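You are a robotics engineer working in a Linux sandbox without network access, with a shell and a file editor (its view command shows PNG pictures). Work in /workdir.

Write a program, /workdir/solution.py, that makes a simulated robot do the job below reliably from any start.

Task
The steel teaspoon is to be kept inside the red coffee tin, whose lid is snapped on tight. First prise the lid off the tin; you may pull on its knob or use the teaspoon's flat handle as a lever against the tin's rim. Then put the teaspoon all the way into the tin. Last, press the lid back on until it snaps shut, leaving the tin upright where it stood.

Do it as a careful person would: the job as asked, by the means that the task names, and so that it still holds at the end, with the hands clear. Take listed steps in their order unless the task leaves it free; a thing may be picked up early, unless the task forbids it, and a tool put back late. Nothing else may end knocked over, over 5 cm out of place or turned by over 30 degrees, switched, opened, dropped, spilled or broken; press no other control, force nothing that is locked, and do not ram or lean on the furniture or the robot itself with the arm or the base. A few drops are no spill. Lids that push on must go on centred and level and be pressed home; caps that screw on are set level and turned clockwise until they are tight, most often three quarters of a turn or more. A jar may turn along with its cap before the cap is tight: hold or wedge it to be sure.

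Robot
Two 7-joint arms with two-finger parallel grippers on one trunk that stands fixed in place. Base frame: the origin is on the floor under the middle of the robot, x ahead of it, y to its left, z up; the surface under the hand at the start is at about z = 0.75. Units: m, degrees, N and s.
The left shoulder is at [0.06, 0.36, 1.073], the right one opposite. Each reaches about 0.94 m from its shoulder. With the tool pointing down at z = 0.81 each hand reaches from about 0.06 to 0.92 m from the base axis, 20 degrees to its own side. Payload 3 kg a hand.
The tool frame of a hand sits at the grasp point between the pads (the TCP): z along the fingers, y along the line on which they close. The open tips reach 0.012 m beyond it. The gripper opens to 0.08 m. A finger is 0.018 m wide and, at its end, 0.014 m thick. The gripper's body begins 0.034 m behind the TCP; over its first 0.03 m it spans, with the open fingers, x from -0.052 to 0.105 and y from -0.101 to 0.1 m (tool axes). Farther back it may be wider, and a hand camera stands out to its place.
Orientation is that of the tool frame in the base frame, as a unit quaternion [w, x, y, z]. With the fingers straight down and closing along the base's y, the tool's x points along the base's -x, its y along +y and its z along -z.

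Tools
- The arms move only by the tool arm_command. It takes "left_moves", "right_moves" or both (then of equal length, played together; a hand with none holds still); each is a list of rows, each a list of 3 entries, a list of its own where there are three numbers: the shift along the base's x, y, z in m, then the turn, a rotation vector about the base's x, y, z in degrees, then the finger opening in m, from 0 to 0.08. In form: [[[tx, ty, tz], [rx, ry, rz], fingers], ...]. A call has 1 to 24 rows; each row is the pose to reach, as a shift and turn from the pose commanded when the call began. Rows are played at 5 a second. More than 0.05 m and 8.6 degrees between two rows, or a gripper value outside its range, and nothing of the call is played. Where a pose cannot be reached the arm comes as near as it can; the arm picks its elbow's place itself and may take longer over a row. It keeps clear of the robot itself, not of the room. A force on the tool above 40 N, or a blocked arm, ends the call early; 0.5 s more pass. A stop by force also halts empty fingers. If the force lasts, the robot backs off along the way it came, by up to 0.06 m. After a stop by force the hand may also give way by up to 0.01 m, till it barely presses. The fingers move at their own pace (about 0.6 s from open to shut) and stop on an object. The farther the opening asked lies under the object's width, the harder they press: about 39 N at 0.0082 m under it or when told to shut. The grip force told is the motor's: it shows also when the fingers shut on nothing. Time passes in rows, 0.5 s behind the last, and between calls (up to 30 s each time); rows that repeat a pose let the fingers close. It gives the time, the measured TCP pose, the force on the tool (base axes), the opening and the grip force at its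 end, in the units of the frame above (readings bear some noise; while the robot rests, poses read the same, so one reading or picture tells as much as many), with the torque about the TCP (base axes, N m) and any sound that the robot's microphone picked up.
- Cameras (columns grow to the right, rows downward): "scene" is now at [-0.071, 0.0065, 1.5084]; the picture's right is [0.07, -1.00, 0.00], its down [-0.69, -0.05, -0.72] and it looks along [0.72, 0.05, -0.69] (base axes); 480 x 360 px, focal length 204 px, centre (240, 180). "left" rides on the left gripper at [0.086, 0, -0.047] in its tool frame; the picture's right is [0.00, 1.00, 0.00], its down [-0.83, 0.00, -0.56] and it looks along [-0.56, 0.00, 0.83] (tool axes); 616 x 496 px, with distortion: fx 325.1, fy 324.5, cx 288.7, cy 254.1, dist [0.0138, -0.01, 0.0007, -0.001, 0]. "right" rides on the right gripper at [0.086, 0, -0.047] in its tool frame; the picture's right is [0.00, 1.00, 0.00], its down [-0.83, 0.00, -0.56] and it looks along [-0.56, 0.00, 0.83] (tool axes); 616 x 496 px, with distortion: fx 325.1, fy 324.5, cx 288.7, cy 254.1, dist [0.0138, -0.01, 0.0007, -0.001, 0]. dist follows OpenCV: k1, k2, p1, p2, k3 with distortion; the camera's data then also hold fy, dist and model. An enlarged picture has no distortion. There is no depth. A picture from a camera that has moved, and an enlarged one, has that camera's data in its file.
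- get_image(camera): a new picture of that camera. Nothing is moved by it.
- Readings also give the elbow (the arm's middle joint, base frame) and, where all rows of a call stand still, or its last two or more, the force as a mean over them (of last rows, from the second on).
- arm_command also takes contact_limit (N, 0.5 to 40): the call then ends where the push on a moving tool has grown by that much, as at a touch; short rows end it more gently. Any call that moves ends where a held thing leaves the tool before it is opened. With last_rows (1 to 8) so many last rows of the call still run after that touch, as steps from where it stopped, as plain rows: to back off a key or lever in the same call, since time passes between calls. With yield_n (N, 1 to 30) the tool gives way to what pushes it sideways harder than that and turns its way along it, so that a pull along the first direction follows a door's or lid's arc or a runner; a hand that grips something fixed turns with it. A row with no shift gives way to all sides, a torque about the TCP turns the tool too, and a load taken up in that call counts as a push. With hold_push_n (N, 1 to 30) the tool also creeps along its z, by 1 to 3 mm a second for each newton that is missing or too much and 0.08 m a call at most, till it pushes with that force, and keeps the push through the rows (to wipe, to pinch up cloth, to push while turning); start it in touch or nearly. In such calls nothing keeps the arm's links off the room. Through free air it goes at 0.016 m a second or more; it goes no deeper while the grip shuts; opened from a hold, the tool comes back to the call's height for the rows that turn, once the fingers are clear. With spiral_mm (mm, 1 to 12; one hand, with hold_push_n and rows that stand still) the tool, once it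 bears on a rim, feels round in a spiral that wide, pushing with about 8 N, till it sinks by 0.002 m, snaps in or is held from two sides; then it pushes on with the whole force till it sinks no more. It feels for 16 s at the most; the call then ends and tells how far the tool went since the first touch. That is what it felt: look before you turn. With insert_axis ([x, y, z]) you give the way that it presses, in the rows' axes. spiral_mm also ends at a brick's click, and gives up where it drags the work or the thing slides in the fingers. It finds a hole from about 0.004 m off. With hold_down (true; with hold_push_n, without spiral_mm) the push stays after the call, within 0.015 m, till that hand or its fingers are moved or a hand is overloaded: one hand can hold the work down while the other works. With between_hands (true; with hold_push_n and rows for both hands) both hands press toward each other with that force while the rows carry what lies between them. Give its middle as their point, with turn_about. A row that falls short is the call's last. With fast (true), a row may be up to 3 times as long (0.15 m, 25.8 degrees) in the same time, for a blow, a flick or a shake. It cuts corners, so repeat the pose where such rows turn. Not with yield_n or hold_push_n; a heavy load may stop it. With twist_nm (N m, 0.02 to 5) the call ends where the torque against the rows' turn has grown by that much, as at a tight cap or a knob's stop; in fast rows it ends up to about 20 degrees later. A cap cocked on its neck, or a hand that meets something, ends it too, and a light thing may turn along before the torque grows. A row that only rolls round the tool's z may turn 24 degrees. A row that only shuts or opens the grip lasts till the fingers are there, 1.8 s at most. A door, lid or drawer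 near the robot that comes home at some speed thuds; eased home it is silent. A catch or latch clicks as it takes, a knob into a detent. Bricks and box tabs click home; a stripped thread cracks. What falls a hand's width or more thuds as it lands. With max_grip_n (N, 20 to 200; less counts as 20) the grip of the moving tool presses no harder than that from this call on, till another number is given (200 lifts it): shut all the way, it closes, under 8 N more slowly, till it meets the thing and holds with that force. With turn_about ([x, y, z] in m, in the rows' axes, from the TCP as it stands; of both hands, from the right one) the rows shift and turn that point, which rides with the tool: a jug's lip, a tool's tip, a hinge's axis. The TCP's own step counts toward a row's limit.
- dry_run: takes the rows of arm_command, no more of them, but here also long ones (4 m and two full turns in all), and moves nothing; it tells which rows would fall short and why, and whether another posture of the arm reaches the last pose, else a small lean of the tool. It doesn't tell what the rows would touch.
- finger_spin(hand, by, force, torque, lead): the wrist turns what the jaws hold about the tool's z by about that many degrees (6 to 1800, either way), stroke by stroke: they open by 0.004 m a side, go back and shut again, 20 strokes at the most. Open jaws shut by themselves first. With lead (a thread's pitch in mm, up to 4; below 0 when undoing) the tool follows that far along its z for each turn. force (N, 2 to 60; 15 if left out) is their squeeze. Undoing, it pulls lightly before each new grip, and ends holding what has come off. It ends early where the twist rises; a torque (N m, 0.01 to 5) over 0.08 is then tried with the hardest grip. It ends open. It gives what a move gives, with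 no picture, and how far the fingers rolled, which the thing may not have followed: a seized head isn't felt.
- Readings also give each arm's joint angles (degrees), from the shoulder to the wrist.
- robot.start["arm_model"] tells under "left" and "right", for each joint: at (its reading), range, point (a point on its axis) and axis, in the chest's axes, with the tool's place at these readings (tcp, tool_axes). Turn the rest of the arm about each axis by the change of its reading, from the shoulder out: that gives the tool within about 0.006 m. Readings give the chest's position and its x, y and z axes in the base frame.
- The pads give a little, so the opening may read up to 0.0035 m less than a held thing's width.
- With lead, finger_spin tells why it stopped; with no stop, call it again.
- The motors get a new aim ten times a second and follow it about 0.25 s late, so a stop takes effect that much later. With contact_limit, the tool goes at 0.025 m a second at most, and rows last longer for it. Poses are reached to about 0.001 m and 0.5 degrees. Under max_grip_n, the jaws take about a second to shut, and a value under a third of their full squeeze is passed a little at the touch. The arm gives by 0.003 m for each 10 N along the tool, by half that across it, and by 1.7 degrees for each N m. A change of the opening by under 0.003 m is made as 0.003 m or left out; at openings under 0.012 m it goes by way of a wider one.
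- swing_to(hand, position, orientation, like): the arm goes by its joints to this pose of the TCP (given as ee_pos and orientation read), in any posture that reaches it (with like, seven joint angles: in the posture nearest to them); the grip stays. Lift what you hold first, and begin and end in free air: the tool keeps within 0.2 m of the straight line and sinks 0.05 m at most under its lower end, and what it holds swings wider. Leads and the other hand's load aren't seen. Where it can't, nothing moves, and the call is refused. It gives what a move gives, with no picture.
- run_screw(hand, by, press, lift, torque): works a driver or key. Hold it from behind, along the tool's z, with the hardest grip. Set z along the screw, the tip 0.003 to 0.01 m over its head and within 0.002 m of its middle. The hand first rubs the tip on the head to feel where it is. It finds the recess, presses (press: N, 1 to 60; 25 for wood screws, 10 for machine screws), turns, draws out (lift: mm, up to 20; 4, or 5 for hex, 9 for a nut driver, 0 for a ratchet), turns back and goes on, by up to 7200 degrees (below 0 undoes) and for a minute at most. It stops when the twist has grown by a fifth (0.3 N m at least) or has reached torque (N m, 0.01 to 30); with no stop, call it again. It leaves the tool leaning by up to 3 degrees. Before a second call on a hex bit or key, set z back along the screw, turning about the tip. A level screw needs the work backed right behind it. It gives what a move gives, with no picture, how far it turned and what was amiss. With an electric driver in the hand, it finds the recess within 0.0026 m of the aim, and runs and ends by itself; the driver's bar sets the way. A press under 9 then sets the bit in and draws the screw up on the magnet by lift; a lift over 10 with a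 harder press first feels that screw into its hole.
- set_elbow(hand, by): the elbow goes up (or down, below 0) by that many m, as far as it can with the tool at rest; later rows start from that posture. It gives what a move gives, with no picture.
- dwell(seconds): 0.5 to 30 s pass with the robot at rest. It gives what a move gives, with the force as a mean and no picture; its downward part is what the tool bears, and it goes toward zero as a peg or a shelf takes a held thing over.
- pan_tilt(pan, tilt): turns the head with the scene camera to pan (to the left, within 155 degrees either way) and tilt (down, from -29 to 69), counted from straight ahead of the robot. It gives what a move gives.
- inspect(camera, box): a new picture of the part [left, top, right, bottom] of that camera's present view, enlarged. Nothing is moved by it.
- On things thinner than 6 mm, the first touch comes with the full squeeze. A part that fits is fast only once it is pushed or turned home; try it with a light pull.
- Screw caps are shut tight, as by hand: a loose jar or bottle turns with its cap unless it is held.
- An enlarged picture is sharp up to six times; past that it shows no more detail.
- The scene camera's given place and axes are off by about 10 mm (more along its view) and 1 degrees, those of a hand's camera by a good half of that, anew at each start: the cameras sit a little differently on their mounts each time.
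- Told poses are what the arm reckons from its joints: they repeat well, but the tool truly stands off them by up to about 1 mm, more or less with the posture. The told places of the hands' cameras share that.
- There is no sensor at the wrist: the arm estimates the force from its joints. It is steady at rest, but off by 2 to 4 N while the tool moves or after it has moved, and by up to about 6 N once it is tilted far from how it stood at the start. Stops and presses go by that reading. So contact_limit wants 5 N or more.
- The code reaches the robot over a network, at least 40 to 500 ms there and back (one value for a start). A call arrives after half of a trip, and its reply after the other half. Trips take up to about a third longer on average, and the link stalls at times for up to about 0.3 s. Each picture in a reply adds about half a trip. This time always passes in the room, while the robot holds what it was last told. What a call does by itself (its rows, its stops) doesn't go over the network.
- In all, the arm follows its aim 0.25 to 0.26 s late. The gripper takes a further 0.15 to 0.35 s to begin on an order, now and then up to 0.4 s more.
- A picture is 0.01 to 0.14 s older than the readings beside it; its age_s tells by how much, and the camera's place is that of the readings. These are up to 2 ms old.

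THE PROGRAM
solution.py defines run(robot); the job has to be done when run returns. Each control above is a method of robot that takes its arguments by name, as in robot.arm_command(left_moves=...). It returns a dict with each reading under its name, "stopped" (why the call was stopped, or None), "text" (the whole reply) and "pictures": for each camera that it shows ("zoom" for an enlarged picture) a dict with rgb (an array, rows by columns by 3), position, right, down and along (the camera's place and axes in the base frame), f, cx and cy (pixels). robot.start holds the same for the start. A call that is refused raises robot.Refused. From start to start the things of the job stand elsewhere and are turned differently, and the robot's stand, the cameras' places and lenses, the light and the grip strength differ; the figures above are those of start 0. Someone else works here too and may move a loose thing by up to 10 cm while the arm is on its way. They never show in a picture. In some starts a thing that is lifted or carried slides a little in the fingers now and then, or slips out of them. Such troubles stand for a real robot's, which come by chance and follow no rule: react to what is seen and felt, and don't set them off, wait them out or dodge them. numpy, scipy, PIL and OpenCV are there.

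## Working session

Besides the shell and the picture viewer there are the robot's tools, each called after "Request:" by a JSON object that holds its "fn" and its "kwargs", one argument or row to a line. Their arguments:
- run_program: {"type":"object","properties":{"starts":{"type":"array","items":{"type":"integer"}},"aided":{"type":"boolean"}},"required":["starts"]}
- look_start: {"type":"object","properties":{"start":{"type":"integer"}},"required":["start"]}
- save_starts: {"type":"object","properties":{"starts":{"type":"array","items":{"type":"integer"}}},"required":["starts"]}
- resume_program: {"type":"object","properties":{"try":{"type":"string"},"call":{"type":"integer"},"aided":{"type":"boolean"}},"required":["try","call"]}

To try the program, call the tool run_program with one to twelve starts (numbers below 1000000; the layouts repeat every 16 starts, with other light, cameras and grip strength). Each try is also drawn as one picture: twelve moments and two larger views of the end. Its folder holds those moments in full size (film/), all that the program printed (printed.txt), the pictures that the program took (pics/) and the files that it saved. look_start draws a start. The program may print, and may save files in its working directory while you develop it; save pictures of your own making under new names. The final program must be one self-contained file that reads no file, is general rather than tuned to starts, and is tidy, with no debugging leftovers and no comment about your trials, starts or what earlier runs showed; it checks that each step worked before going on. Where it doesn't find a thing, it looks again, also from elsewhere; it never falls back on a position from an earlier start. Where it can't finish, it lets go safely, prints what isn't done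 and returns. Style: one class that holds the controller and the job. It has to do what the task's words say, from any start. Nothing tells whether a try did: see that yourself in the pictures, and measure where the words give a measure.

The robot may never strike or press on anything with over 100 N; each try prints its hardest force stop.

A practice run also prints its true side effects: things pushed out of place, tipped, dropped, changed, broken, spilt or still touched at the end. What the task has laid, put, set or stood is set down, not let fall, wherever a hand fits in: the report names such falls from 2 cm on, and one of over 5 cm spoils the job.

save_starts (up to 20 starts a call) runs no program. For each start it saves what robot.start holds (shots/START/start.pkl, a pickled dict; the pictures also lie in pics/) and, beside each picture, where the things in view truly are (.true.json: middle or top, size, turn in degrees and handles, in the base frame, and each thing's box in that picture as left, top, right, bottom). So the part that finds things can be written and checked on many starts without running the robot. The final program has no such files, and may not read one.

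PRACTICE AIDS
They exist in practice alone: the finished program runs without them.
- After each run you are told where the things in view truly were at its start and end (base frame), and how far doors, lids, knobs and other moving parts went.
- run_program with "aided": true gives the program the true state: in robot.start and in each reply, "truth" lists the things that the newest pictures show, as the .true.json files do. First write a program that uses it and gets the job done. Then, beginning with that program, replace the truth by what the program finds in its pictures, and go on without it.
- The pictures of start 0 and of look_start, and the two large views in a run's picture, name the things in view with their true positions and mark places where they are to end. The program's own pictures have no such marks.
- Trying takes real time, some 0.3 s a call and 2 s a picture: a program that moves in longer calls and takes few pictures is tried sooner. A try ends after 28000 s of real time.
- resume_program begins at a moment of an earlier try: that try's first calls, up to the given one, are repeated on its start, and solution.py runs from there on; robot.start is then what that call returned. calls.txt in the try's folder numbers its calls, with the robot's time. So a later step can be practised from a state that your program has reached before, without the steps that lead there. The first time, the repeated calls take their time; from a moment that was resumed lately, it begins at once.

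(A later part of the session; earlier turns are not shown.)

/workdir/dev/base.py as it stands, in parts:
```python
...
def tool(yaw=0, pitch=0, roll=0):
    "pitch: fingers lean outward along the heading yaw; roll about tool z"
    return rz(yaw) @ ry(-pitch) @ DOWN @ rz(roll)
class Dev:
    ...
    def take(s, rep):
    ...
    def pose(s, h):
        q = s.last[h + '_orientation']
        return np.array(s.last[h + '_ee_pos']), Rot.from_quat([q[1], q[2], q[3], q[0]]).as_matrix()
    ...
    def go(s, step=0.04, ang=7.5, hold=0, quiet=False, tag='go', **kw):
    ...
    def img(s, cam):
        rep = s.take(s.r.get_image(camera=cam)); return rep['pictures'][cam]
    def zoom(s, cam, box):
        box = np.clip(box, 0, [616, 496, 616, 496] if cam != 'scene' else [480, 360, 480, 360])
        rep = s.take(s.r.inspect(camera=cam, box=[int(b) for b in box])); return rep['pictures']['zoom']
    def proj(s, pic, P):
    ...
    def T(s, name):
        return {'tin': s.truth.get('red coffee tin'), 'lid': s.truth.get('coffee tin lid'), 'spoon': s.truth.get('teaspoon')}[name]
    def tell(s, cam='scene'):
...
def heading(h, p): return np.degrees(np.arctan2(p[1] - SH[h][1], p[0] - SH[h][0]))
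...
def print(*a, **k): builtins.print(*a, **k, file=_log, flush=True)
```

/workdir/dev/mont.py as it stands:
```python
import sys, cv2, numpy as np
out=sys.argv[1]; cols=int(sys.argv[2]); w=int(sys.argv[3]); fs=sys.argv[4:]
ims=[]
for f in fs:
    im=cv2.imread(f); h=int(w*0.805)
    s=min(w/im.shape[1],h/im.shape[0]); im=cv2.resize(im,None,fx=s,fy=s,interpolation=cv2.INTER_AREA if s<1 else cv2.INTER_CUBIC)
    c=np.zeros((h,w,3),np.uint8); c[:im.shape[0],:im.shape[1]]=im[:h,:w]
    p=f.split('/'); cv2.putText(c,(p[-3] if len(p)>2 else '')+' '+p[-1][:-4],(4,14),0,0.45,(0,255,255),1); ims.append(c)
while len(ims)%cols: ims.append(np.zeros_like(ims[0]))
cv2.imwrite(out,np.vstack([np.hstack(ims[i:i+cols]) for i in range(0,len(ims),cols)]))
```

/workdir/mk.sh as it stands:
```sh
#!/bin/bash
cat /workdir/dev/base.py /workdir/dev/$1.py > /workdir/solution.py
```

```bash
cd /workdir; grep -h STOP runs/009_start{3,5,13}/log.txt | cut -c1-200 | grep -v "changed by"; sed -n 1,22p runs/009_start13/log.txt | cut -c1-160; cat runs/009_start13/printed.txt | head; grep -n "^go" runs/009_start5/log.txt | sed -n 1,6p | cut -c1-150
```

```text
go             t=60.0 r p=[ 0.5191 -0.0538  1.0855] F=[ 0.7  1.  -0.5] M=[-0.13 -0.02 -0.05] w=0.0 gf=27.8 STOP:stopped in row 8 (right hand): the held thing left the tool; the comma
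go             t=15.1 r p=[ 0.6004 -0.3302  0.8172] F=[ 0.1 -0.1  0.6] M=[-0.07  0.13  0.04] w=0.0 gf=27.2 STOP:stopped in row 6 (right hand): the held thing left the tool; the comma
go             t=57.5 r p=[ 0.5199 -0.0541  1.0855] F=[ 0.3 -0.1 -0.3] M=[ 0.07  0.02 -0.11] w=0.0 gf=27.0 STOP:stopped in row 8 (right hand): the held thing left the tool; the comma
go             t=16.3 r p=[ 0.6016 -0.329   0.8276] F=[-0.5  0.9  0.5] M=[-0.13  0.06  0.  ] w=0.0 gf=0.1 STOP:stopped in row 6 (right hand): the held thing left the tool; the comma
go             t=51.2 l p=[0.5941 0.1253 0.9496] F=[1.1 1.1 1.7] M=[-0.03  0.05 -0.15] w=0.0 gf=30.9 STOP:stopped in row 7 (left hand): the held thing left the tool; the comman
lean 25.53370545906158 0
go             t=2.5 r p=[ 0.7551 -0.0279  0.9812] F=[-1.   0.4  0.3] M=[-0.27  0.02 -0.01] w=0.0499 gf=0.0 
       tin [0.755, -0.028, 0.817] yaw 74.0 tilt 0 [0.75, 0.885]
       lid [0.755, -0.028, 0.893] yaw 74.0 tilt 0 [0.871, 0.915]
       spoon [0.633, 0.073, 0.757] yaw -91.0 tilt 0 [0.75, 0.764]
go             t=4.8 r p=[ 0.7547 -0.0279  0.9135] F=[1.  0.2 0.2] M=[-0.01  0.23  0.15] w=0.0499 gf=0.0 
grip           t=7.7 r p=[ 0.7547 -0.0279  0.9131] F=[ 0.9 -0.1 -0.1] M=[0.02 0.16 0.17] w=0.0194 gf=40.0 
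      heard: pop
lift           t=9.6 r p=[ 0.7548 -0.0281  0.9549] F=[ 0.5  0.4 -2.6] M=[-0.15  0.22  0.06] w=0.0194 gf=39.9 
       lid [0.755, -0.029, 0.934] yaw 74.0 tilt 0 [0.912, 0.956]
go             t=13.5 r p=[ 0.5995 -0.3297  0.9547] F=[ 1.   1.5 -1.7] M=[-0.22  0.24  0.04] w=0.0194 gf=40.2 
       lid [0.6, -0.33, 0.934] yaw 74.0 tilt 0 [0.912, 0.956]
go             t=16.3 r p=[ 0.6016 -0.329   0.8276] F=[-0.5  0.9  0.5] M=[-0.13  0.06  0.  ] w=0.0 gf=0.1 STOP:stopped in row 6 (right hand): the held thing lef
down           t=17.8 r p=[ 0.602  -0.3286  0.8274] F=[ 0.5 -0.2 -0.2] M=[0.01 0.21 0.  ] w=0.0 gf=0.0 STOP:stopped in row 3 (right hand): the force on the tool
go             t=19.9 r p=[ 0.6043 -0.3305  0.8332] F=[ 2.3 -2.   9.4] M=[0.16 0.19 0.12] w=0.0496 gf=0.1 
go             t=21.0 r p=[ 0.5995 -0.3308  0.8592] F=[ 0.7 -0.4  0.1] M=[ 0.03  0.17 -0.02] w=0.0502 gf=0.0 
       lid [0.593, -0.295, 0.806] yaw 26.0 tilt 88 [0.727, 0.885]
go             t=23.3 r p=[ 0.5989 -0.331   0.999 ] F=[ 0.5  0.9 -1.1] M=[-0.19  0.13 -0.01] w=0.0502 gf=0.2 
       lid [0.619, -0.353, 0.772] yaw -14.0 tilt 180 [0.75, 0.794]
go             t=26.4 l p=[0.6335 0.0729 0.9505] F=[-0.3  2.1  2.4] M=[-0.18 -0.12 -0.14] w=0.0296 gf=0.0 
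go             t=28.5 l p=[0.6333 0.0728 0.8597] F=[0.  0.4 0.6] M=[-0.01  0.01 -0.03] w=0.0296 gf=0.0 
go             t=30.6 l p=[0.6333 0.0732 0.7856] F=[-2.1 -0.4  0.5] M=[-0.03 -0.3  -0.03] w=0.0296 gf=0.1 
2:go             t=3.7 r p=[ 0.857  -0.0348  0.9814] F=[-0.3 -1.   0.3] M=[ 0.02  0.2  -0.11] w=0.05 gf=0.0 
6:go             t=6.0 r p=[ 0.8569 -0.0347  0.9134] F=[ 0.1 -0.2  0.9] M=[-0.06  0.04  0.19] w=0.05 gf=0.1 
11:go             t=13.2 r p=[ 0.5998 -0.3307  0.9541] F=[0.3 0.2 0.4] M=[-0.11  0.32  0.13] w=0.0195 gf=33.6 
13:go             t=15.1 r p=[ 0.6004 -0.3302  0.8172] F=[ 0.1 -0.1  0.6] M=[-0.07  0.13  0.04] w=0.0 gf=27.2 STOP:stopped in row 6 (right hand): the 
15:go             t=20.2 r p=[ 0.6003 -0.3298  0.7883] F=[-0.2 -0.4  1.4] M=[-0.07  0.18  0.13] w=0.0501 gf=0.0 
16:go             t=21.2 r p=[ 0.5999 -0.3307  0.86  ] F=[ 0.7  0.1 -0.5] M=[-0.09  0.06 -0.07] w=0.0501 gf=0.1 
```

View /workdir/runs/009_start13/film.png

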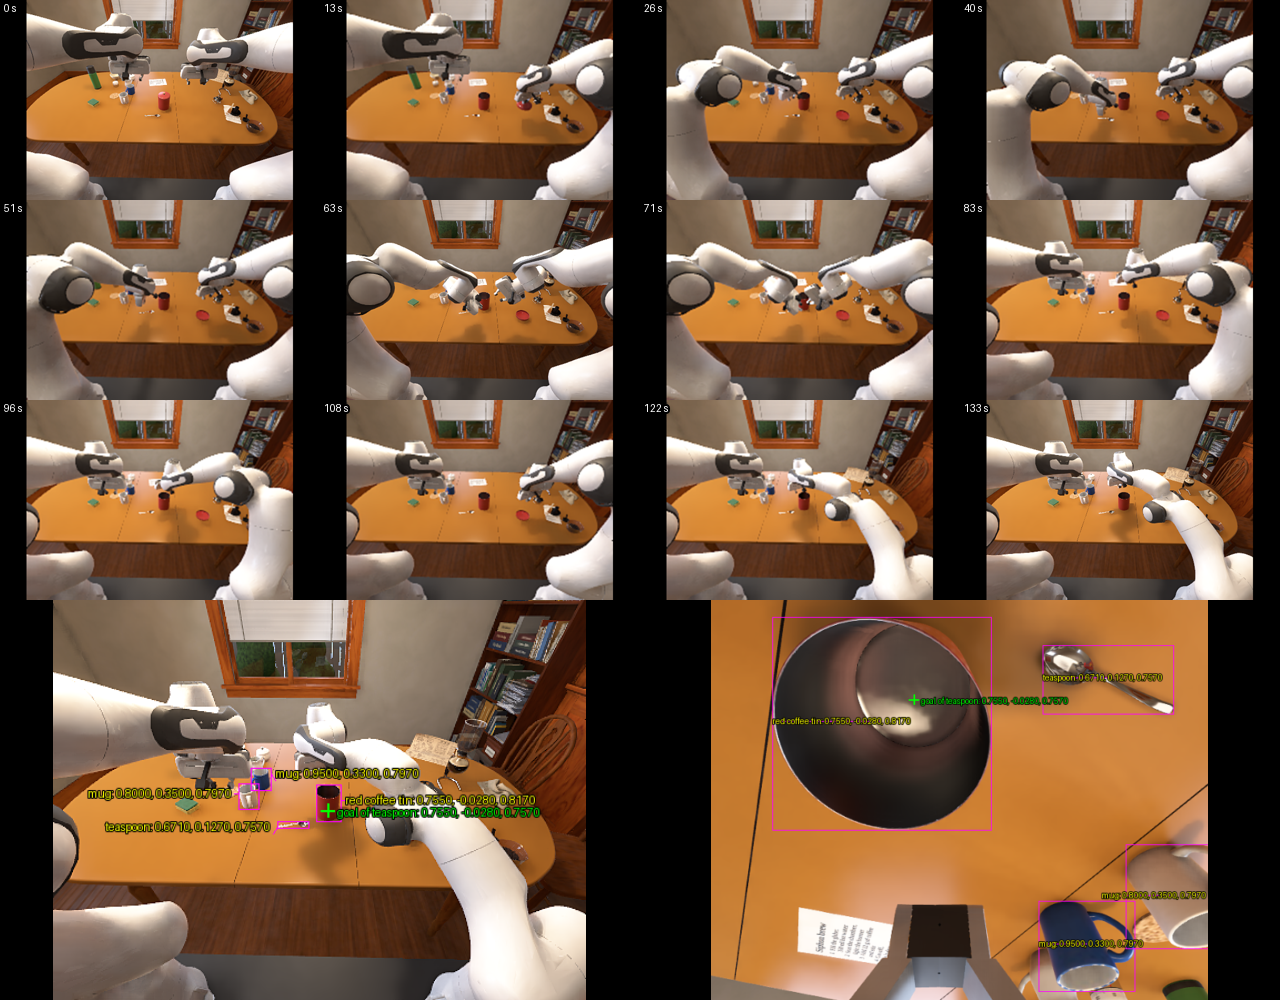

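```bash
cd /workdir; f(){ ls runs/009_start$1/pics/*_$2.png | sed -n "$3p"; }; python3 dev/mont.py my/m.png 4 460 $(f 13 right 6) $(ls runs/009_start13/pics/*right.png | tail -9 | head -1) $(f 13 left 2) $(f 5 right 6) $(ls runs/009_start0/pics/*right.png | tail -10 | head -1) $(ls runs/009_start8/pics/*right.png | tail -10 | head -1) $(ls runs/009_start12/pics/*right.png | tail -7 | head -1) $(ls runs/009_start5/pics/*right.png | tail -7 | head -1) $(f 0 right 2) $(f 12 right 2) $(f 8 left 3) $(f 0 left 3)
```

```text
(no output)
```

View /workdir/my/m.png

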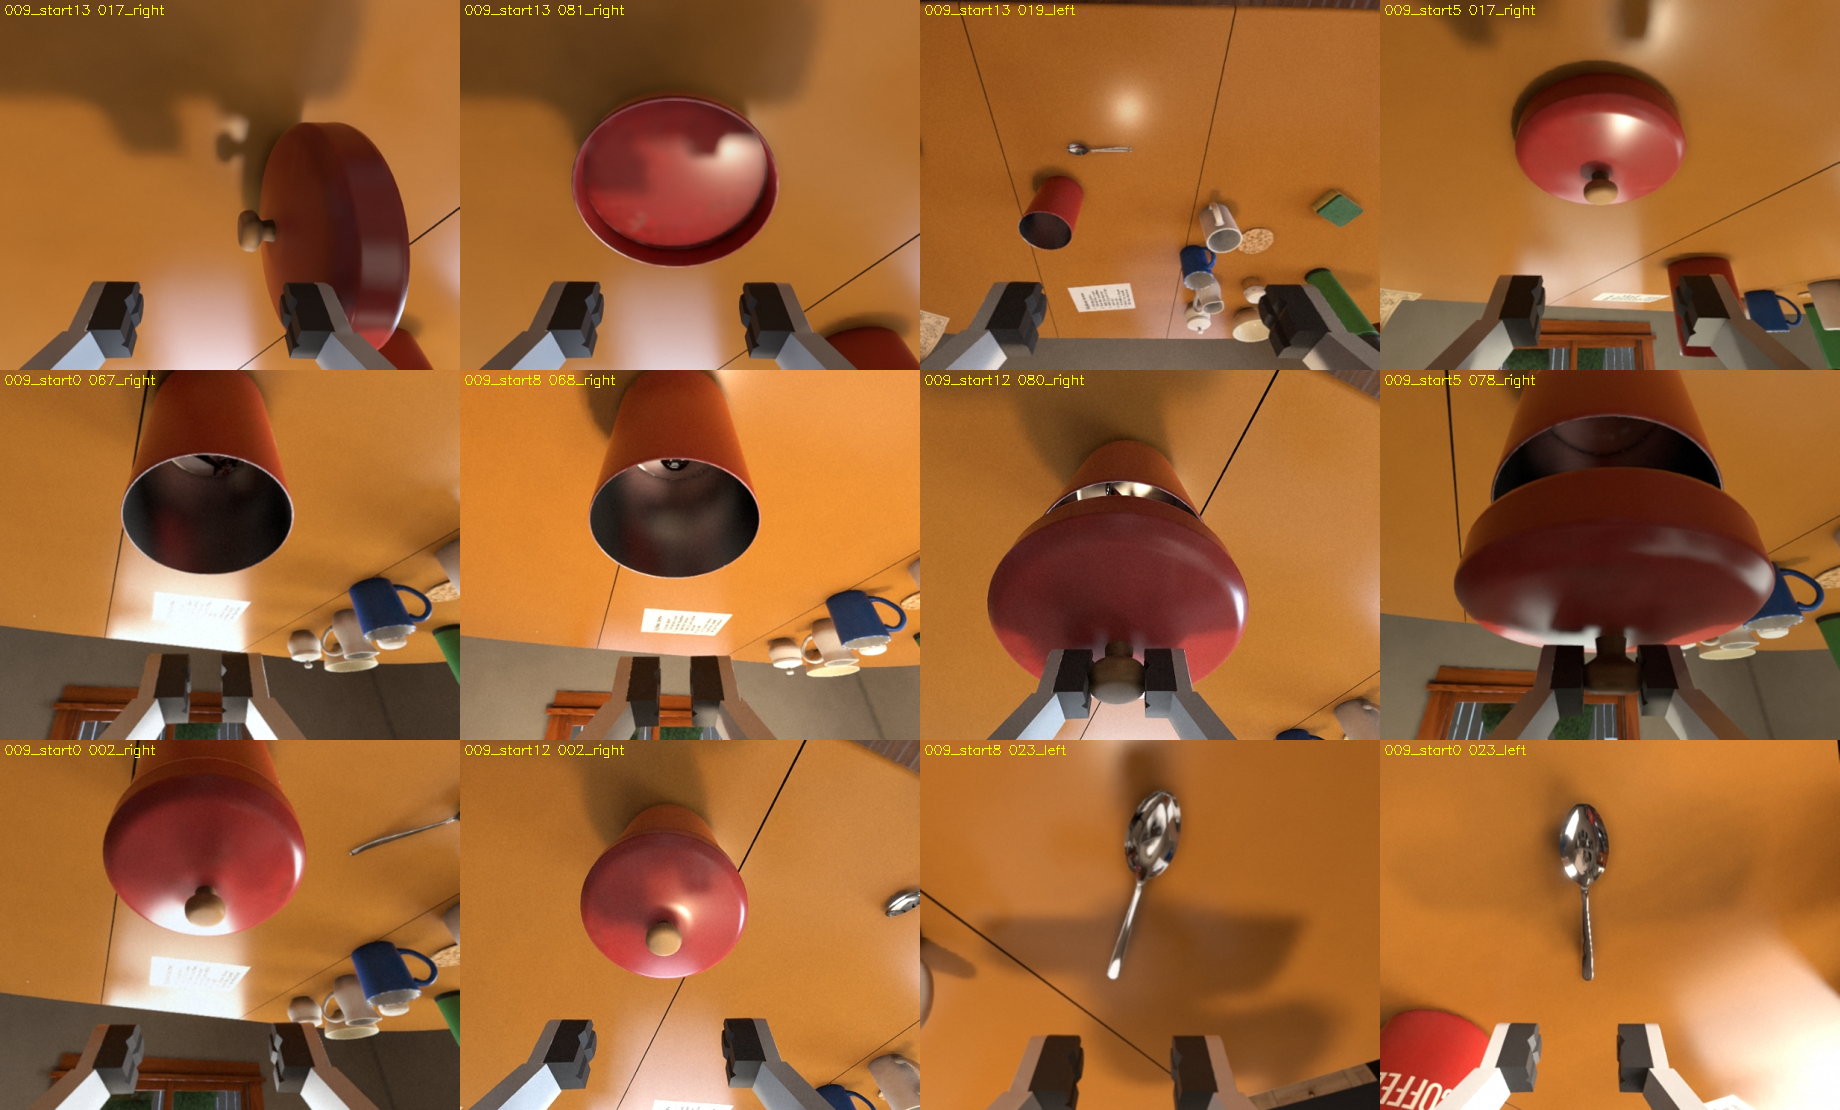

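```bash
cd /workdir; python3 - <<'EOF'
s=open('dev/base.py').read()
s=s.replace("""        rep = s.take(s.r.get_image(camera=cam)); return rep['pictures'][cam]""","""        rep = s.take(s.r.get_image(camera=cam)); return rep['pictures'][cam]
    def rec(s, cam, tag):
        pic = s.img(cam); s.n = getattr(s, 'n', 0) + 1
        pickle.dump(dict(cam=cam, tag=tag, pic=pic, read={k: v for k, v in s.last.items() if k != 'pictures'}, truth=dict(s.truth)), open(f'rec{s.n:03d}.pkl', 'wb'))""")
open('dev/base.py','w').write(s)
EOF
cat > dev/e6.py <<'EOF'
def run(robot):
    d = Dev(robot); Z = np.array([0, 0, 1.0])
    d.tell('scene'); print(robot.get_image(camera='right').keys())
    c = np.array(d.T('tin')['centre']); c[2] = 0
    def views(h, yaws):
        for yaw, pitch, dist, g in yaws:
            hd = heading(h, c); R = tool(hd + yaw, pitch); look = R @ [-0.56, 0, 0.83]
            d.go(**{h: (c + 0.87 * Z - dist * look - R @ [0.086, 0, -0.047], R, g)}, hold=2); d.rec(h, 'cal')
    V = [(0, 0, 0.3, 0.08), (-50, 0, 0.23, 0.04), (-50, 25, 0.23, 0.0), (0, 30, 0.23, 0.08), (45, 20, 0.23, 0.02), (45, -5, 0.25, 0.06), (0, -15, 0.25, 0.0), (0, 0, 0.35, 0.08)]
    d.go(left=([0.45, 0.35, 1.15],))
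    views('right', V)
    d.go(right=([0.45, -0.35, 1.15], tool(0)))
    views('left', [(-a, b, e, g) for a, b, e, g in V])
    d.go(left=([0.45, 0.35, 1.15], tool(0)))
    hd = heading('right', c); R = tool(hd, 0)
    for off in ([0.002, 0], [0, 0.003], [-0.004, 0], [0, -0.006]):
        d.tell('right'); c = np.array(d.T('tin')['centre']); c[2] = 0
        d.go(right=(c + 0.98 * Z, R, 0.05))
        d.go(right=(c + 0.9135 * Z, R, 0.05), step=0.02)
        d.go(right=(None, None, 0.0), hold=4, tag='grip')
        o = np.r_[off, 0]
        d.go(right=(c + 0.95 * Z,), step=0.01)
        d.go(right=(c + o + 0.95 * Z,), step=0.01); d.rec('right', 'hover'); d.tell('right'); print('OFF', off)
        d.go(right=(c + o + 0.905 * Z,), step=0.003, contact_limit=12, tag='press'); d.tell('right')
        if d.pose('right')[0][2] > 0.917:
            d.go(right=(c + 0.94 * Z,), step=0.01); d.tell('right')
            e = np.array(d.T('tin')['centre']) - d.T('lid')['centre']; e[2] = 0; c = c + e
            d.go(right=(c + 0.94 * Z,), step=0.01)
            d.go(right=(c + 0.905 * Z,), step=0.003, contact_limit=12, tag='press2'); d.tell('right')
        d.go(right=(None, None, 0.05), hold=3); d.tell('right')
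        d.go(right=(c + 0.98 * Z,))
EOF
./mk.sh e6
```

```text
(no output)
```

Request:
{"fn": "run_program", "kwargs": {
  "starts": [7,11,15,12],
  "aided": true
}}

```text
start 7: the program ran to its end; ended at 115 s after 99 calls; force stops 0; side effects: none; picture: runs/010_start7/film.png
truly, at the start (base frame, m): red coffee tin middle [0.674, -0.112, 0.817], turned -147.0 degrees; teaspoon middle [0.652, 0.106, 0.757], turned 109.0 degrees; coffee tin lid middle [0.674, -0.112, 0.893], turned -147.0 degrees
truly, at the end (base frame, m): red coffee tin middle [0.673, -0.113, 0.817], turned -146.0 degrees; teaspoon middle [0.652, 0.106, 0.757], turned 109.0 degrees; coffee tin lid middle [0.673, -0.114, 0.892], turned -146.0 degrees

start 11: the program ran to its end; ended at 104 s after 89 calls; force stops 0; side effects: none; picture: runs/010_start11/film.png
truly, at the start (base frame, m): red coffee tin middle [0.697, -0.052, 0.817], turned -151.0 degrees; teaspoon middle [0.508, 0.042, 0.757], turned 123.0 degrees; coffee tin lid middle [0.697, -0.052, 0.893], turned -151.0 degrees
truly, at the end (base frame, m): red coffee tin middle [0.696, -0.053, 0.817], turned -151.0 degrees; teaspoon middle [0.508, 0.042, 0.757], turned 123.0 degrees; coffee tin lid middle [0.696, -0.053, 0.893], turned -150.0 degrees

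start 15: the program ran to its end; ended at 112 s after 104 calls; force stops 0; side effects: none; picture: runs/010_start15/film.png
truly, at the start (base frame, m): red coffee tin middle [0.639, -0.115, 0.817], turned 154.0 degrees; teaspoon middle [0.513, 0.065, 0.757], turned 96.0 degrees; coffee tin lid middle [0.639, -0.115, 0.893], turned 154.0 degrees
truly, at the end (base frame, m): red coffee tin middle [0.639, -0.115, 0.817], turned 154.0 degrees; teaspoon middle [0.513, 0.065, 0.757], turned 96.0 degrees; coffee tin lid middle [0.639, -0.115, 0.894], turned 153.0 degrees

start 12: the program ran to its end; ended at 143 s after 94 calls; force stops 0; side effects: none; picture: runs/010_start12/film.png
truly, at the start (base frame, m): red coffee tin middle [0.634, -0.173, 0.817], turned 24.0 degrees; teaspoon middle [0.559, 0.148, 0.757], turned -34.0 degrees; coffee tin lid middle [0.634, -0.173, 0.893], turned 24.0 degrees
truly, at the end (base frame, m): red coffee tin middle [0.634, -0.173, 0.817], turned 24.0 degrees; teaspoon middle [0.559, 0.148, 0.757], turned -34.0 degrees; coffee tin lid middle [0.634, -0.173, 0.892], turned 23.0 degrees
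```

```bash
cd /workdir; for s in 7 11 15 12; do echo "== $s"; grep -E "OFF|press|heard" runs/010_start$s/log.txt | sed -e 's/M=\[[^]]*\]//' -e 's/t=[0-9.]* r//' -e 's/F=\[[^]]*\]//' -e 's/STOP.*/STOP/' -e 's/w=.*gf=[0-9.]*//' -e 's/  */ /g' | tr '\n' ';' | sed 's/OFF/\nOFF/g'; echo; done; grep dict_keys runs/010_start7/log.txt | cut -c1-400; ls runs/010_start7 | head -30 | tr '\n' ' '
```

```text
== 7
 heard: pop;
OFF [0.002, 0];press p=[ 0.6757 -0.1115 0.9133] STOP; heard: snap; heard: pop;
OFF [0, 0.003];press p=[ 0.6742 -0.1095 0.9162] STOP;
OFF [-0.004, 0];press p=[ 0.6702 -0.1117 0.9251] STOP;press2 p=[ 0.673 -0.1126 0.9113] STOP; heard: snap; heard: pop;
OFF [0, -0.006];press p=[ 0.6731 -0.1182 0.9272] STOP;press2 p=[ 0.6733 -0.1128 0.9129] STOP; heard: snap;
== 11
 heard: pop;
OFF [0.002, 0];press p=[ 0.6991 -0.0515 0.914 ] STOP; heard: snap; heard: pop;
OFF [0, 0.003];press p=[ 0.6975 -0.05 0.9124] STOP; heard: snap; heard: pop;
OFF [-0.004, 0];press p=[ 0.6941 -0.0516 0.9137] STOP; heard: snap; heard: pop;
OFF [0, -0.006];press p=[ 0.6961 -0.0574 0.9134] STOP; heard: snap;
== 15
 heard: pop;
OFF [0.002, 0];press p=[ 0.6407 -0.1147 0.9132] STOP; heard: snap; heard: pop;
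OFF [0, 0.003];press p=[ 0.6404 -0.1114 0.9254] STOP;press2 p=[ 0.6398 -0.1139 0.9142] STOP; heard: snap; heard: pop;
OFF [-0.004, 0];press p=[ 0.636 -0.1149 0.9239] STOP;press2 p=[ 0.6394 -0.1149 0.9108] STOP; heard: snap; heard: pop;
OFF [0, -0.006];press p=[ 0.6394 -0.1214 0.9276] STOP;press2 p=[ 0.6389 -0.1154 0.915 ] STOP; heard: snap;
== 12
 heard: pop;
OFF [0.002, 0];press p=[ 0.6359 -0.1725 0.9138] STOP; heard: snap; heard: pop;
OFF [0, 0.003];press p=[ 0.6349 -0.1705 0.9146] STOP;
OFF [-0.004, 0];press p=[ 0.6314 -0.1723 0.913 ] STOP;
OFF [0, -0.006];press p=[ 0.6326 -0.18 0.924 ] STOP;press2 p=[ 0.633 -0.1731 0.9103] STOP; heard: snap;
dict_keys(['stopped', 'text', 'taken', 'truth', 'pictures'])
calls.txt film film.png log.txt pics printed.txt rec001.pkl rec002.pkl rec003.pkl rec004.pkl rec005.pkl rec006.pkl rec007.pkl rec008.pkl rec009.pkl rec010.pkl rec011.pkl rec012.pkl rec013.pkl rec014.pkl rec015.pkl rec016.pkl rec017.pkl rec018.pkl rec019.pkl rec020.pkl solution.py 
```

```bash
cd /workdir; for s in 7 12; do echo "== $s"; awk '/OFF \[0, 0.003\]/{f=1} /OFF \[0, -0.006\]/{f=0} f' runs/010_start$s/log.txt | sed -e 's/M=\[[^]]*\]//' -e 's/STOP.*/STOP/' -e 's/  */ /g' | cut -c1-120; done;  grep -A8 "OFF \[0, -0.006\]" runs/010_start11/log.txt | cut -c1-120; grep -B3 "OFF \[0, -0.006\]" runs/010_start11/log.txt | cut -c1-120; python3 -c "
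import pickle
r=pickle.load(open('runs/010_start7/rec001.pkl','rb')); print({k:v for k,v in r['pic'].items() if k!='rgb'})"
```

```text
== 7
OFF [0, 0.003]
press t=74.5 r p=[ 0.6742 -0.1095 0.9162] F=[ 0.1 -0.1 0.2] w=0.0194 gf=38.9 STOP
 tin [0.674, -0.111, 0.818] yaw -146.0 tilt 1 [0.75, 0.887]
 lid [0.675, -0.11, 0.895] yaw -146.0 tilt 1 [0.871, 0.919]
go t=76.5 r p=[ 0.6743 -0.1094 0.9155] F=[-1.2 0.6 0.9] w=0.0494 gf=0.1 
 tin [0.674, -0.112, 0.817] yaw -146.0 tilt 0 [0.75, 0.885]
 lid [0.674, -0.112, 0.894] yaw -146.0 tilt 0 [0.872, 0.916]
go t=77.8 r p=[ 0.6737 -0.1117 0.9792] F=[-1.8 0.1 0.2] w=0.0494 gf=0.1 
go t=78.8 r p=[ 0.6739 -0.1122 0.9794] F=[-1.6 1.7 -1.2] w=0.0494 gf=0.0 
go t=80.2 r p=[ 0.6741 -0.1117 0.9125] F=[ 0.7 -1.7 1.2] w=0.0494 gf=0.0 
grip t=82.3 r p=[ 0.6741 -0.1117 0.9128] F=[ 0.8 -1.6 1.1] w=0.0194 gf=39.1 
go t=83.7 r p=[ 0.6738 -0.1114 0.9495] F=[ 0. -0.9 -0.9] w=0.0194 gf=39.0 
go t=84.5 r p=[ 0.6702 -0.1118 0.9499] F=[ 0.3 0. -0.5] w=0.0194 gf=38.9 
 lid [0.67, -0.112, 0.931] yaw -146.0 tilt 0 [0.909, 0.953]
OFF [-0.004, 0]
press t=87.9 r p=[ 0.6702 -0.1117 0.9251] F=[-1.8 0.4 -0.4] w=0.0194 gf=38.7 STOP
 lid [0.671, -0.112, 0.907] yaw -146.0 tilt 4 [0.879, 0.934]
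go t=89.2 r p=[ 0.6737 -0.1119 0.9398] F=[-1.5 2.1 -0.9] w=0.0194 gf=39.2 
 lid [0.675, -0.112, 0.922] yaw -146.0 tilt 4 [0.894, 0.949]
go t=90.2 r p=[ 0.6728 -0.1119 0.9397] F=[-0.9 0.4 0.2] w=0.0194 gf=38.9 
press2 t=93.5 r p=[ 0.673 -0.1126 0.9113] F=[ 0.9 -1.7 1.1] w=0.0194 gf=38.7 STOP
 heard: snap
 tin [0.673, -0.113, 0.818] yaw -146.0 tilt 0 [0.75, 0.885]
 lid [0.673, -0.113, 0.893] yaw -146.0 tilt 1 [0.87, 0.916]
go t=95.6 r p=[ 0.6731 -0.1126 0.9113] F=[ 0.9 -1.4 0.7] w=0.0505 gf=0.1 
 tin [0.673, -0.113, 0.817] yaw -146.0 tilt 0 [0.75, 0.885]
 lid [0.673, -0.113, 0.893] yaw -146.0 tilt 0 [0.871, 0.915]
go t=96.8 r p=[ 0.6729 -0.1116 0.9802] F=[-2. 1.3 -0.5] w=0.0505 gf=0.1 
go t=97.9 r p=[ 0.6728 -0.1121 0.98 ] F=[-1.2 0.7 0.1] w=0.0505 gf=0.0 
go t=99.3 r p=[ 0.673 -0.1131 0.9131] F=[-1.5 -0.6 0.6] w=0.0505 gf=0.1 
grip t=101.4 r p=[ 0.6731 -0.113 0.9135] F=[0.4 2.1 0.4] w=0.0194 gf=38.9 
go t=102.8 r p=[ 0.6722 -0.1125 0.9497] F=[ 1.1 0.5 -2.9] w=0.0194 gf=39.4 
 heard: pop
go t=103.6 r p=[ 0.6727 -0.1181 0.9498] F=[ 1.3 -0.1 -0.8] w=0.0194 gf=39.1 
 lid [0.672, -0.118, 0.93] yaw -146.0 tilt 0 [0.908, 0.951]
== 12
OFF [0, 0.003]
press t=93.6 r p=[ 0.6349 -0.1705 0.9146] F=[-1.5 -1.8 2.4] w=0.0195 gf=27.9 STOP
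 tin [0.635, -0.172, 0.818] yaw 24.0 tilt 1 [0.75, 0.886]
 lid [0.635, -0.171, 0.895] yaw 24.0 tilt 1 [0.871, 0.918]
go t=96.3 r p=[ 0.6338 -0.1701 0.9135] F=[-1.3 -0.9 1.3] w=0.0495 gf=0.0 
 tin [0.635, -0.173, 0.817] yaw 24.0 tilt 0 [0.75, 0.885]
 lid [0.635, -0.173, 0.894] yaw 24.0 tilt 0 [0.872, 0.916]
go t=98.3 r p=[ 0.6331 -0.1733 0.9795] F=[-0.7 -0.3 1.2] w=0.0495 gf=0.0 
go t=100.1 r p=[ 0.6339 -0.1731 0.979 ] F=[-0.7 -1. 1.4] w=0.0495 gf=0.0 
go t=101.8 r p=[ 0.6342 -0.1732 0.9123] F=[-0.3 0.4 0.5] w=0.0495 gf=0.1 
grip t=104.4 r p=[ 0.6343 -0.1732 0.9126] F=[-0.1 0.2 0.5] w=0.0195 gf=28.4 
go t=106.2 r p=[ 0.634 -0.1728 0.9493] F=[ 0.3 -0.5 -0.3] w=0.0195 gf=28.1 
go t=107.3 r p=[ 0.6302 -0.1726 0.9488] F=[ 0.2 -1. -0.4] w=0.0195 gf=28.1 
 lid [0.63, -0.173, 0.93] yaw 24.0 tilt 0 [0.908, 0.952]
OFF [-0.004, 0]
press t=112.7 r p=[ 0.6314 -0.1723 0.913 ] F=[ 0.5 -1.4 3.6] w=0.0195 gf=27.9 STOP
 tin [0.634, -0.173, 0.818] yaw 24.0 tilt 1 [0.75, 0.886]
 lid [0.632, -0.172, 0.895] yaw 24.0 tilt 1 [0.871, 0.918]
go t=115.4 r p=[ 0.6302 -0.173 0.9119] F=[-0.3 -1.2 1.2] w=0.0495 gf=0.0 
 tin [0.634, -0.173, 0.817] yaw 24.0 tilt 0 [0.75, 0.885]
 lid [0.634, -0.173, 0.894] yaw 24.0 tilt 0 [0.872, 0.916]
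go t=117.5 r p=[ 0.6342 -0.1737 0.9791] F=[-0.2 -0.6 1. ] w=0.0495 gf=0.0 
go t=119.3 r p=[ 0.6332 -0.1736 0.9791] F=[ 0.2 -0.6 1. ] w=0.0495 gf=0.1 
go t=121.1 r p=[ 0.6331 -0.1738 0.9123] F=[-0.1 0.1 2.2] w=0.0495 gf=0.1 
grip t=123.4 r p=[ 0.633 -0.1737 0.9125] F=[-0.1 0.1 2.1] w=0.0199 gf=28.0 
go t=125.2 r p=[ 0.6327 -0.1741 0.9496] F=[-1.3 0. 0.9] w=0.0199 gf=28.1 
go t=126.3 r p=[ 0.6329 -0.1791 0.9491] F=[-1.4 -0.1 0.7] w=0.0199 gf=28.1 
 lid [0.634, -0.179, 0.931] yaw 24.0 tilt 0 [0.909, 0.952]
OFF [0, -0.006]
press          t=100.9 r p=[ 0.6961 -0.0574  0.9134] F=[0.6 1.3 1.8] M=[-0.04 -0.38  0.16] w=0.0199 gf=22.3 STOP:stopped
      heard: snap
       tin [0.697, -0.055, 0.819] yaw -151.0 tilt 1 [0.749, 0.888]
       lid [0.697, -0.057, 0.894] yaw -150.0 tilt 1 [0.87, 0.918]
go             t=102.9 r p=[ 0.6957 -0.0588  0.9132] F=[-0.8  1.2  0.1] M=[-0.11 -0.24  0.24] w=0.0495 gf=0.1 
       tin [0.696, -0.053, 0.817] yaw -151.0 tilt 0 [0.75, 0.885]
       lid [0.696, -0.053, 0.893] yaw -150.0 tilt 0 [0.871, 0.915]
go             t=104.0 r p=[ 0.6963 -0.0544  0.9787] F=[-0.6  0.1 -0.3] M=[ 0.   -0.19  0.24] w=0.0495 gf=0.1 
go             t=96.8 r p=[ 0.6952 -0.0589  0.95  ] F=[-1.3  1.3 -0.4] M=[-0.18 -0.2   0.1 ] w=0.0195 gf=21.9 
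       tin [0.697, -0.053, 0.817] yaw -152.0 tilt 0 [0.75, 0.885]
       lid [0.696, -0.058, 0.929] yaw -152.0 tilt 0 [0.907, 0.951]
OFF [0, -0.006]
{'position': array([ 0.5183, -0.1746,  1.119 ]), 'right': array([-3.727e-01,  9.280e-01,  7.000e-04]), 'down': array([0.7669, 0.3076, 0.5634]), 'along': array([ 0.5226,  0.2105, -0.8262]), 'f': 325.1, 'cx': 288.7, 'cy': 254.1, 'fy': 324.5, 'dist': array([ 0.0138, -0.01  ,  0.0007, -0.001 ,  0.    ]), 'model': 'radial', 'age_s': 0.047}
```

```bash
cd /workdir; cat > dev/vis0.py <<'EOF'
import numpy as np, cv2, pickle, glob
from types import SimpleNamespace as NS
from scipy.spatial.transform import Rotation as Rot
from scipy.optimize import least_squares
np.set_printoptions(precision=4, suppress=True, linewidth=160)
def view(pic, m=np.zeros(6)):
    R = np.c_[pic['right'], pic['down'], pic['along']]
    return NS(rgb=pic['rgb'].astype(np.float32), R=R @ Rot.from_rotvec(m[3:]).as_matrix(), p=pic['position'] + R @ m[:3], f=np.array([pic['f'], pic.get('fy', pic['f'])]), c=np.array([pic['cx'], pic['cy']]), k=pic.get('dist', np.zeros(5)))
def project(v, P):
    q = (P - v.p) @ v.R
    x, y = q[..., 0] / q[..., 2], q[..., 1] / q[..., 2]; r = x * x + y * y
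    k1, k2, p1, p2, k3 = v.k; g = 1 + r * (k1 + r * (k2 + r * k3))
    return np.stack([x * g + 2 * p1 * x * y + p2 * (r + 2 * x * x), y * g + p1 * (r + 2 * y * y) + 2 * p2 * x * y], -1) * v.f + v.c - 0.5
def sample(img, uv):
    u = uv.reshape(-1, uv.shape[-2], 2).astype(np.float32)
    return cv2.remap(img, u[..., 0], u[..., 1], cv2.INTER_LINEAR, borderMode=cv2.BORDER_REPLICATE).reshape(uv.shape[:-1] + img.shape[2:])
def redness(rgb):
    R, G, B = cv2.GaussianBlur(rgb, (0, 0), 0.8).transpose(2, 0, 1)
    return (R - 2 * G + np.minimum(B, R)) / (R + G + B + 15)
def rings(prof, n=120):
    a = np.linspace(0, 2 * np.pi, n, endpoint=False); prof = np.array(prof)
    return np.stack([prof[:, :1] * np.cos(a), prof[:, :1] * np.sin(a), prof[:, 1:] + 0 * a], -1).reshape(-1, 3)
def hull(v, P, step=4):
    uv = project(v, P); i = cv2.convexHull(uv.astype(np.float32), returnPoints=False).ravel(); i = np.r_[i, i[0]]
    s = np.r_[0, np.cumsum(np.linalg.norm(np.diff(uv[i], axis=0), axis=1))]; t = np.arange(0, s[-1], step)
    Q = np.stack([np.interp(t, s, P[i, k]) for k in range(3)], -1)
    q = project(v, Q); d = np.roll(q, -1, 0) - np.roll(q, 1, 0); n = d[:, ::-1] * [1, -1]; n /= np.linalg.norm(n, axis=1)[:, None]
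    if ((q - q.mean(0)) * n).sum() < 0: n = -n
    return Q, n, uv[i].astype(np.float32)
def inside(poly, uv, m=0): return np.array([cv2.pointPolygonTest(poly, (float(a), float(b)), True) > m for a, b in uv])
def toolpose(r, h):
    q = r['read'][h + '_orientation']
    return np.array(r['read'][h + '_ee_pos']), Rot.from_quat([q[1], q[2], q[3], q[0]]).as_matrix()
EOF
cat > dev/c1.py <<'EOF'
from vis0 import *
import json
TIN=[(0.053,0),(0.053,0.135)]
LID=[(0.056,0),(0.056,0.016),(0.050,0.021),(0.035,0.0245),(0.015,0.026)]
KNOB=[(0.005,0.031),(0.0105,0.036),(0.0105,0.041),(0.007,0.044)]
ims=[]
for i in (1,2,3,4,5,7):
    r=pickle.load(open(f'../runs/010_start7/rec{i:03d}.pkl','rb')); v=view(r['pic']); c=np.array(r['truth']['red coffee tin']['centre']); c[2]=0.75
    im=r['pic']['rgb'][...,::-1].copy(); red=np.clip(redness(v.rgb)*400+60,0,255).astype(np.uint8)
    for prof,z in((TIN,0),(LID,0.121),(KNOB,0.121)):
        Q,n,_=hull(v,rings(prof)+c+[0,0,z])
        for u in project(v,Q): cv2.circle(im,(int(round(u[0])),int(round(u[1]))),0,(0,255,0),-1)
    ims.append(np.vstack([im,cv2.cvtColor(red,cv2.COLOR_GRAY2BGR)]))
cv2.imwrite('../my/m.png',np.hstack([ims[0],ims[3],ims[5]]))
EOF
cd dev; python3 c1.py
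```

```text
(no output)
```

View /workdir/my/m.png

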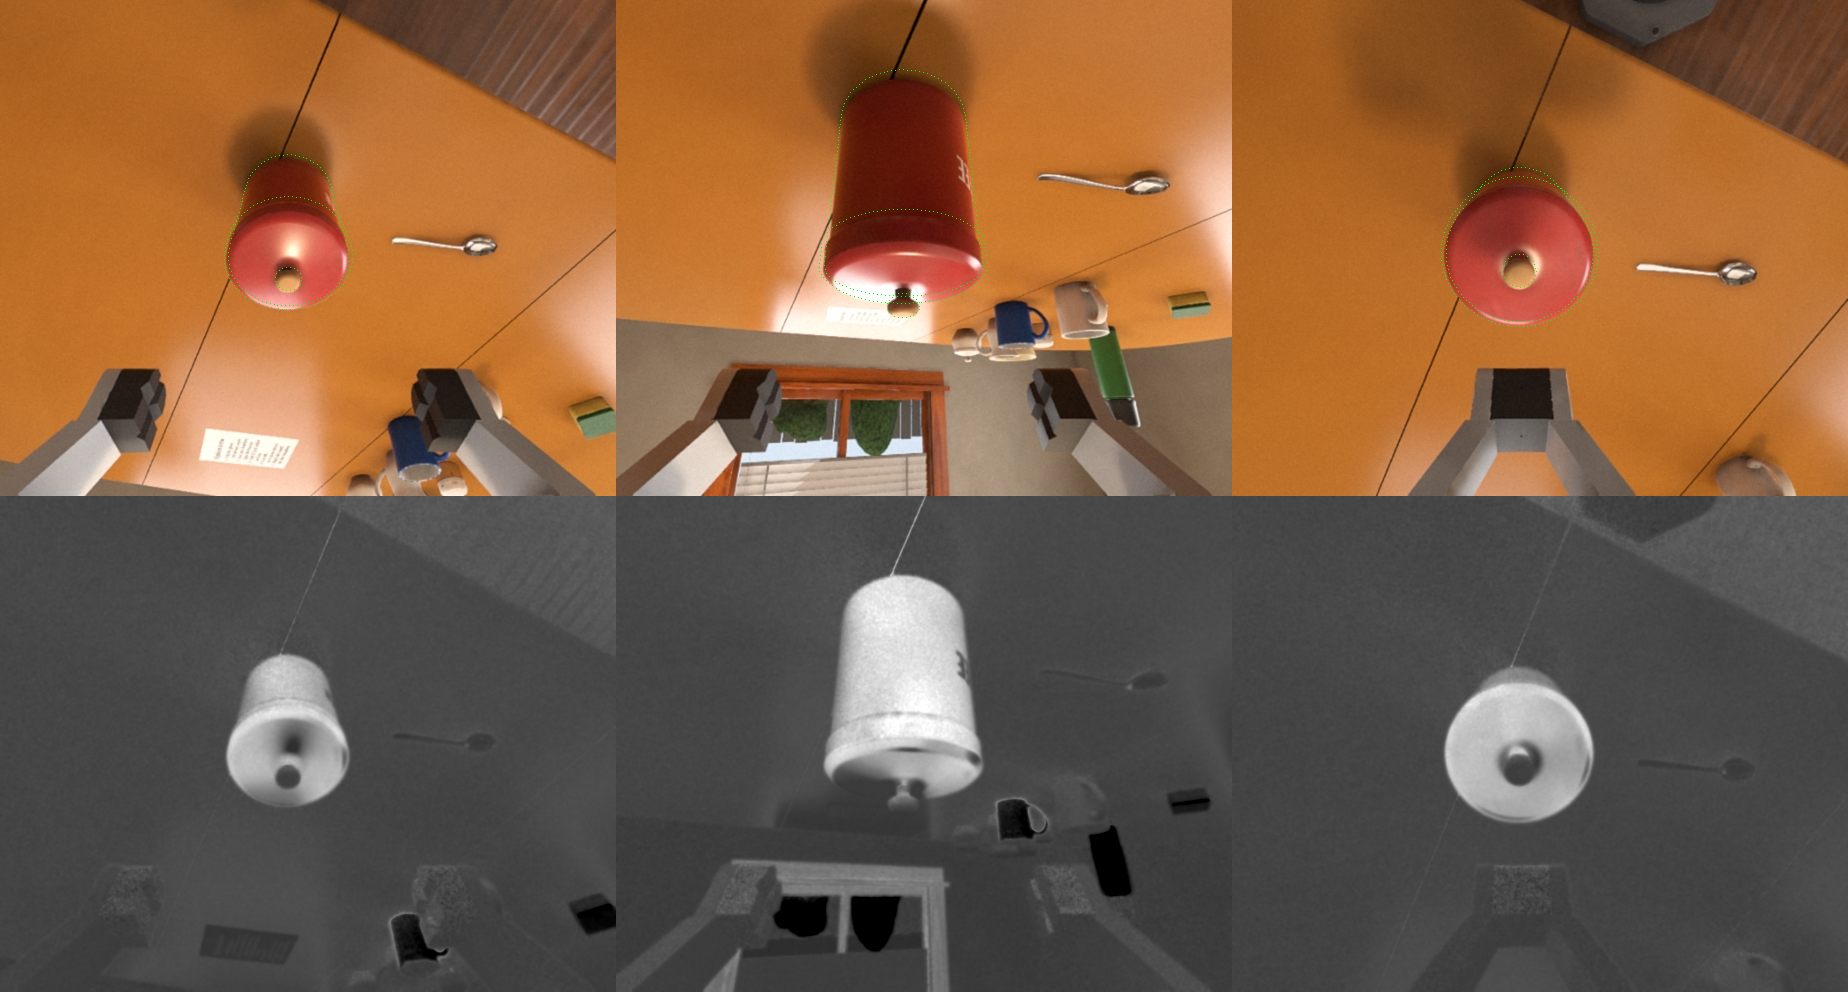

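```bash
cd /workdir/dev; cat > c2.py <<'EOF'
from vis0 import *
from scipy.sparse import lil_matrix
recs=[]
for si,s in enumerate((7,11,15,12)):
    for i in range(1,17):
        r=pickle.load(open(f'../runs/010_start{s}/rec{i:03d}.pkl','rb')); r['set']=si*2+(r['cam']=='left'); r['si']=si
        r['c']=np.array(r['truth']['red coffee tin']['centre']); r['c'][2]=0.75
        r['red']=redness(r['pic']['rgb'].astype(np.float32)); recs.append(r)
names='rt rb zb rl zs r2 z2 r3 z3 kr kz1 kz2 kr2'.split()
g0=np.array([0.0525,0.047,0.006,0.0558,0.016,0.050,0.021,0.035,0.0245,0.0105,0.036,0.041,0.007])
def parts(g):
    rt,rb,zb,rl,zs,r2,z2,r3,z3,kr,kz1,kz2,kr2=g
    return [[(rb,0),(rb*.3+rt*.7,zb*.3),(rt,zb),(rt,0.135)],[(rl,.121),(rl,.121+zs),(r2,.121+z2),(r3,.121+z3),(0.015,.147)],[(0.005,.152),(kr,.121+kz1),(kr,.121+kz2),(kr2,.165)]]
def hull_w(v,P,step=4):
    uv=project(v,P); i=cv2.convexHull(uv.astype(np.float32),returnPoints=False).ravel(); i=np.r_[i,i[0]]
    s=np.r_[0,np.cumsum(np.linalg.norm(np.diff(uv[i],axis=0),axis=1))]; t=np.arange(0,s[-1],step)
    k=np.searchsorted(s,t,'right')-1; w=(t-s[k])/(s[k+1]-s[k]); return i[k],i[k+1],w[:,None]
x=np.r_[g0,np.zeros(8),np.zeros(48)]
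for rad in (10,6,4,3,3,2.5):
    g=x[:13]; obs=[]; PR=[rings(p) for p in parts(g)]
    for r in recs:
        v=view(r['pic'],x[21+6*r['set']:27+6*r['set']]); c=r['c']+np.r_[x[13+2*r['si']:15+2*r['si']],0]
        H=[hull(v,P+c) for P in PR]; o=[]
        for k in range(3):
            a,b,w=hull_w(v,PR[k]+c); Q,n,_=H[k]; uv=project(v,Q)
            if k==0: keep=~inside(H[1][2],uv,-3)
            if k==1: keep=~inside(H[0][2],uv,-2)&~inside(H[2][2],uv,-3)
            if k==2: keep=inside(H[1][2],uv,4)&(Q[:,2]>0.907)
            t=np.arange(-rad-1,rad+1.01,0.25); pr=sample(r['red'],uv[:,None]+t[:,None]*n[:,None])
            d=(pr[:,:-8]-pr[:,8:])*(1 if k<2 else -1); j=d.argmax(1); st=d.max(1); keep&=(st>0.05)&(j>0)&(j<d.shape[1]-1)&(uv[:,1]<355)
            o.append((a[keep],b[keep],w[keep],n[keep],(uv+t[4:-4][j][:,None]*n)[keep]))
        obs.append(o)
    def f(x):
        PR=[rings(p) for p in parts(x[:13])]; out=[(x[:13]-g0)/0.002,x[13:21]/0.0001]
        for r,o in zip(recs,obs):
            m=x[21+6*r['set']:27+6*r['set']]; R=np.c_[r['pic']['right'],r['pic']['down'],r['pic']['along']]; p=r['pic']
            v=NS(R=R@Rot.from_rotvec(m[3:]).as_matrix(),p=p['position']+R@m[:3],f=np.array([p['f'],p['fy']]),c=np.array([p['cx'],p['cy']]),k=p['dist'])
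            c=r['c']+np.r_[x[13+2*r['si']:15+2*r['si']],0]
            for k,(a,b,w,n,e) in enumerate(o): out.append(((project(v,PR[k][a]*(1-w)+PR[k][b]*w+c)-e)*n).sum(1))
        return np.concatenate(out)
    res=least_squares(f,x,loss='soft_l1',f_scale=0.6,x_scale=0.001,max_nfev=6); x=res.x
    print(rad,np.median(abs(res.fun)),len(res.fun))
print(dict(zip(names,np.round(x[:13],4).tolist()))); print(x[13:21]*1000); M=x[21:].reshape(8,6); print(np.c_[M[:,:3]*1000,np.degrees(M[:,3:])].round(2))
pickle.dump(M,open('mounts.pkl','wb'))
EOF
time python3 c2.py
```

```text
10 0.8005279953596558 7920
6 0.4838946118091662 7763
4 0.3751715166608004 8152
3 0.31931763724302953 8291
3 0.31026082200784266 8651
2.5 0.28607382610400356 8623
{'rt': 0.0526, 'rb': 0.0498, 'zb': 0.002, 'rl': 0.0547, 'zs': 0.0168, 'r2': 0.0512, 'z2': 0.0206, 'r3': 0.035, 'z3': 0.0245, 'kr': 0.0105, 'kz1': 0.0363, 'kz2': 0.0422, 'kr2': 0.007}
[ 0.3615  0.8563  0.8793  0.136   0.3807  0.6578  0.8698 -0.0192]
[[ -1.21  -2.18  -6.99  -0.19   0.49  -0.25]
 [  0.1    1.54 -11.55  -0.19  -0.34   0.41]
 [ -1.45  -2.26   6.1   -0.45   0.27  -0.45]
 [  3.04  -1.18  -2.55  -0.75  -0.02   0.05]
 [ -4.78  -0.99  16.79  -0.43   0.17  -0.43]
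 [ -4.14   2.62  -4.35  -0.2    0.01   0.02]
 [  6.38   1.22   1.78   0.55   0.22   0.31]
 [  2.68   1.9   -9.04  -0.37  -0.67   0.98]]
real	0m25.384s
user	0m29.691s
sys	0m0.393s
```

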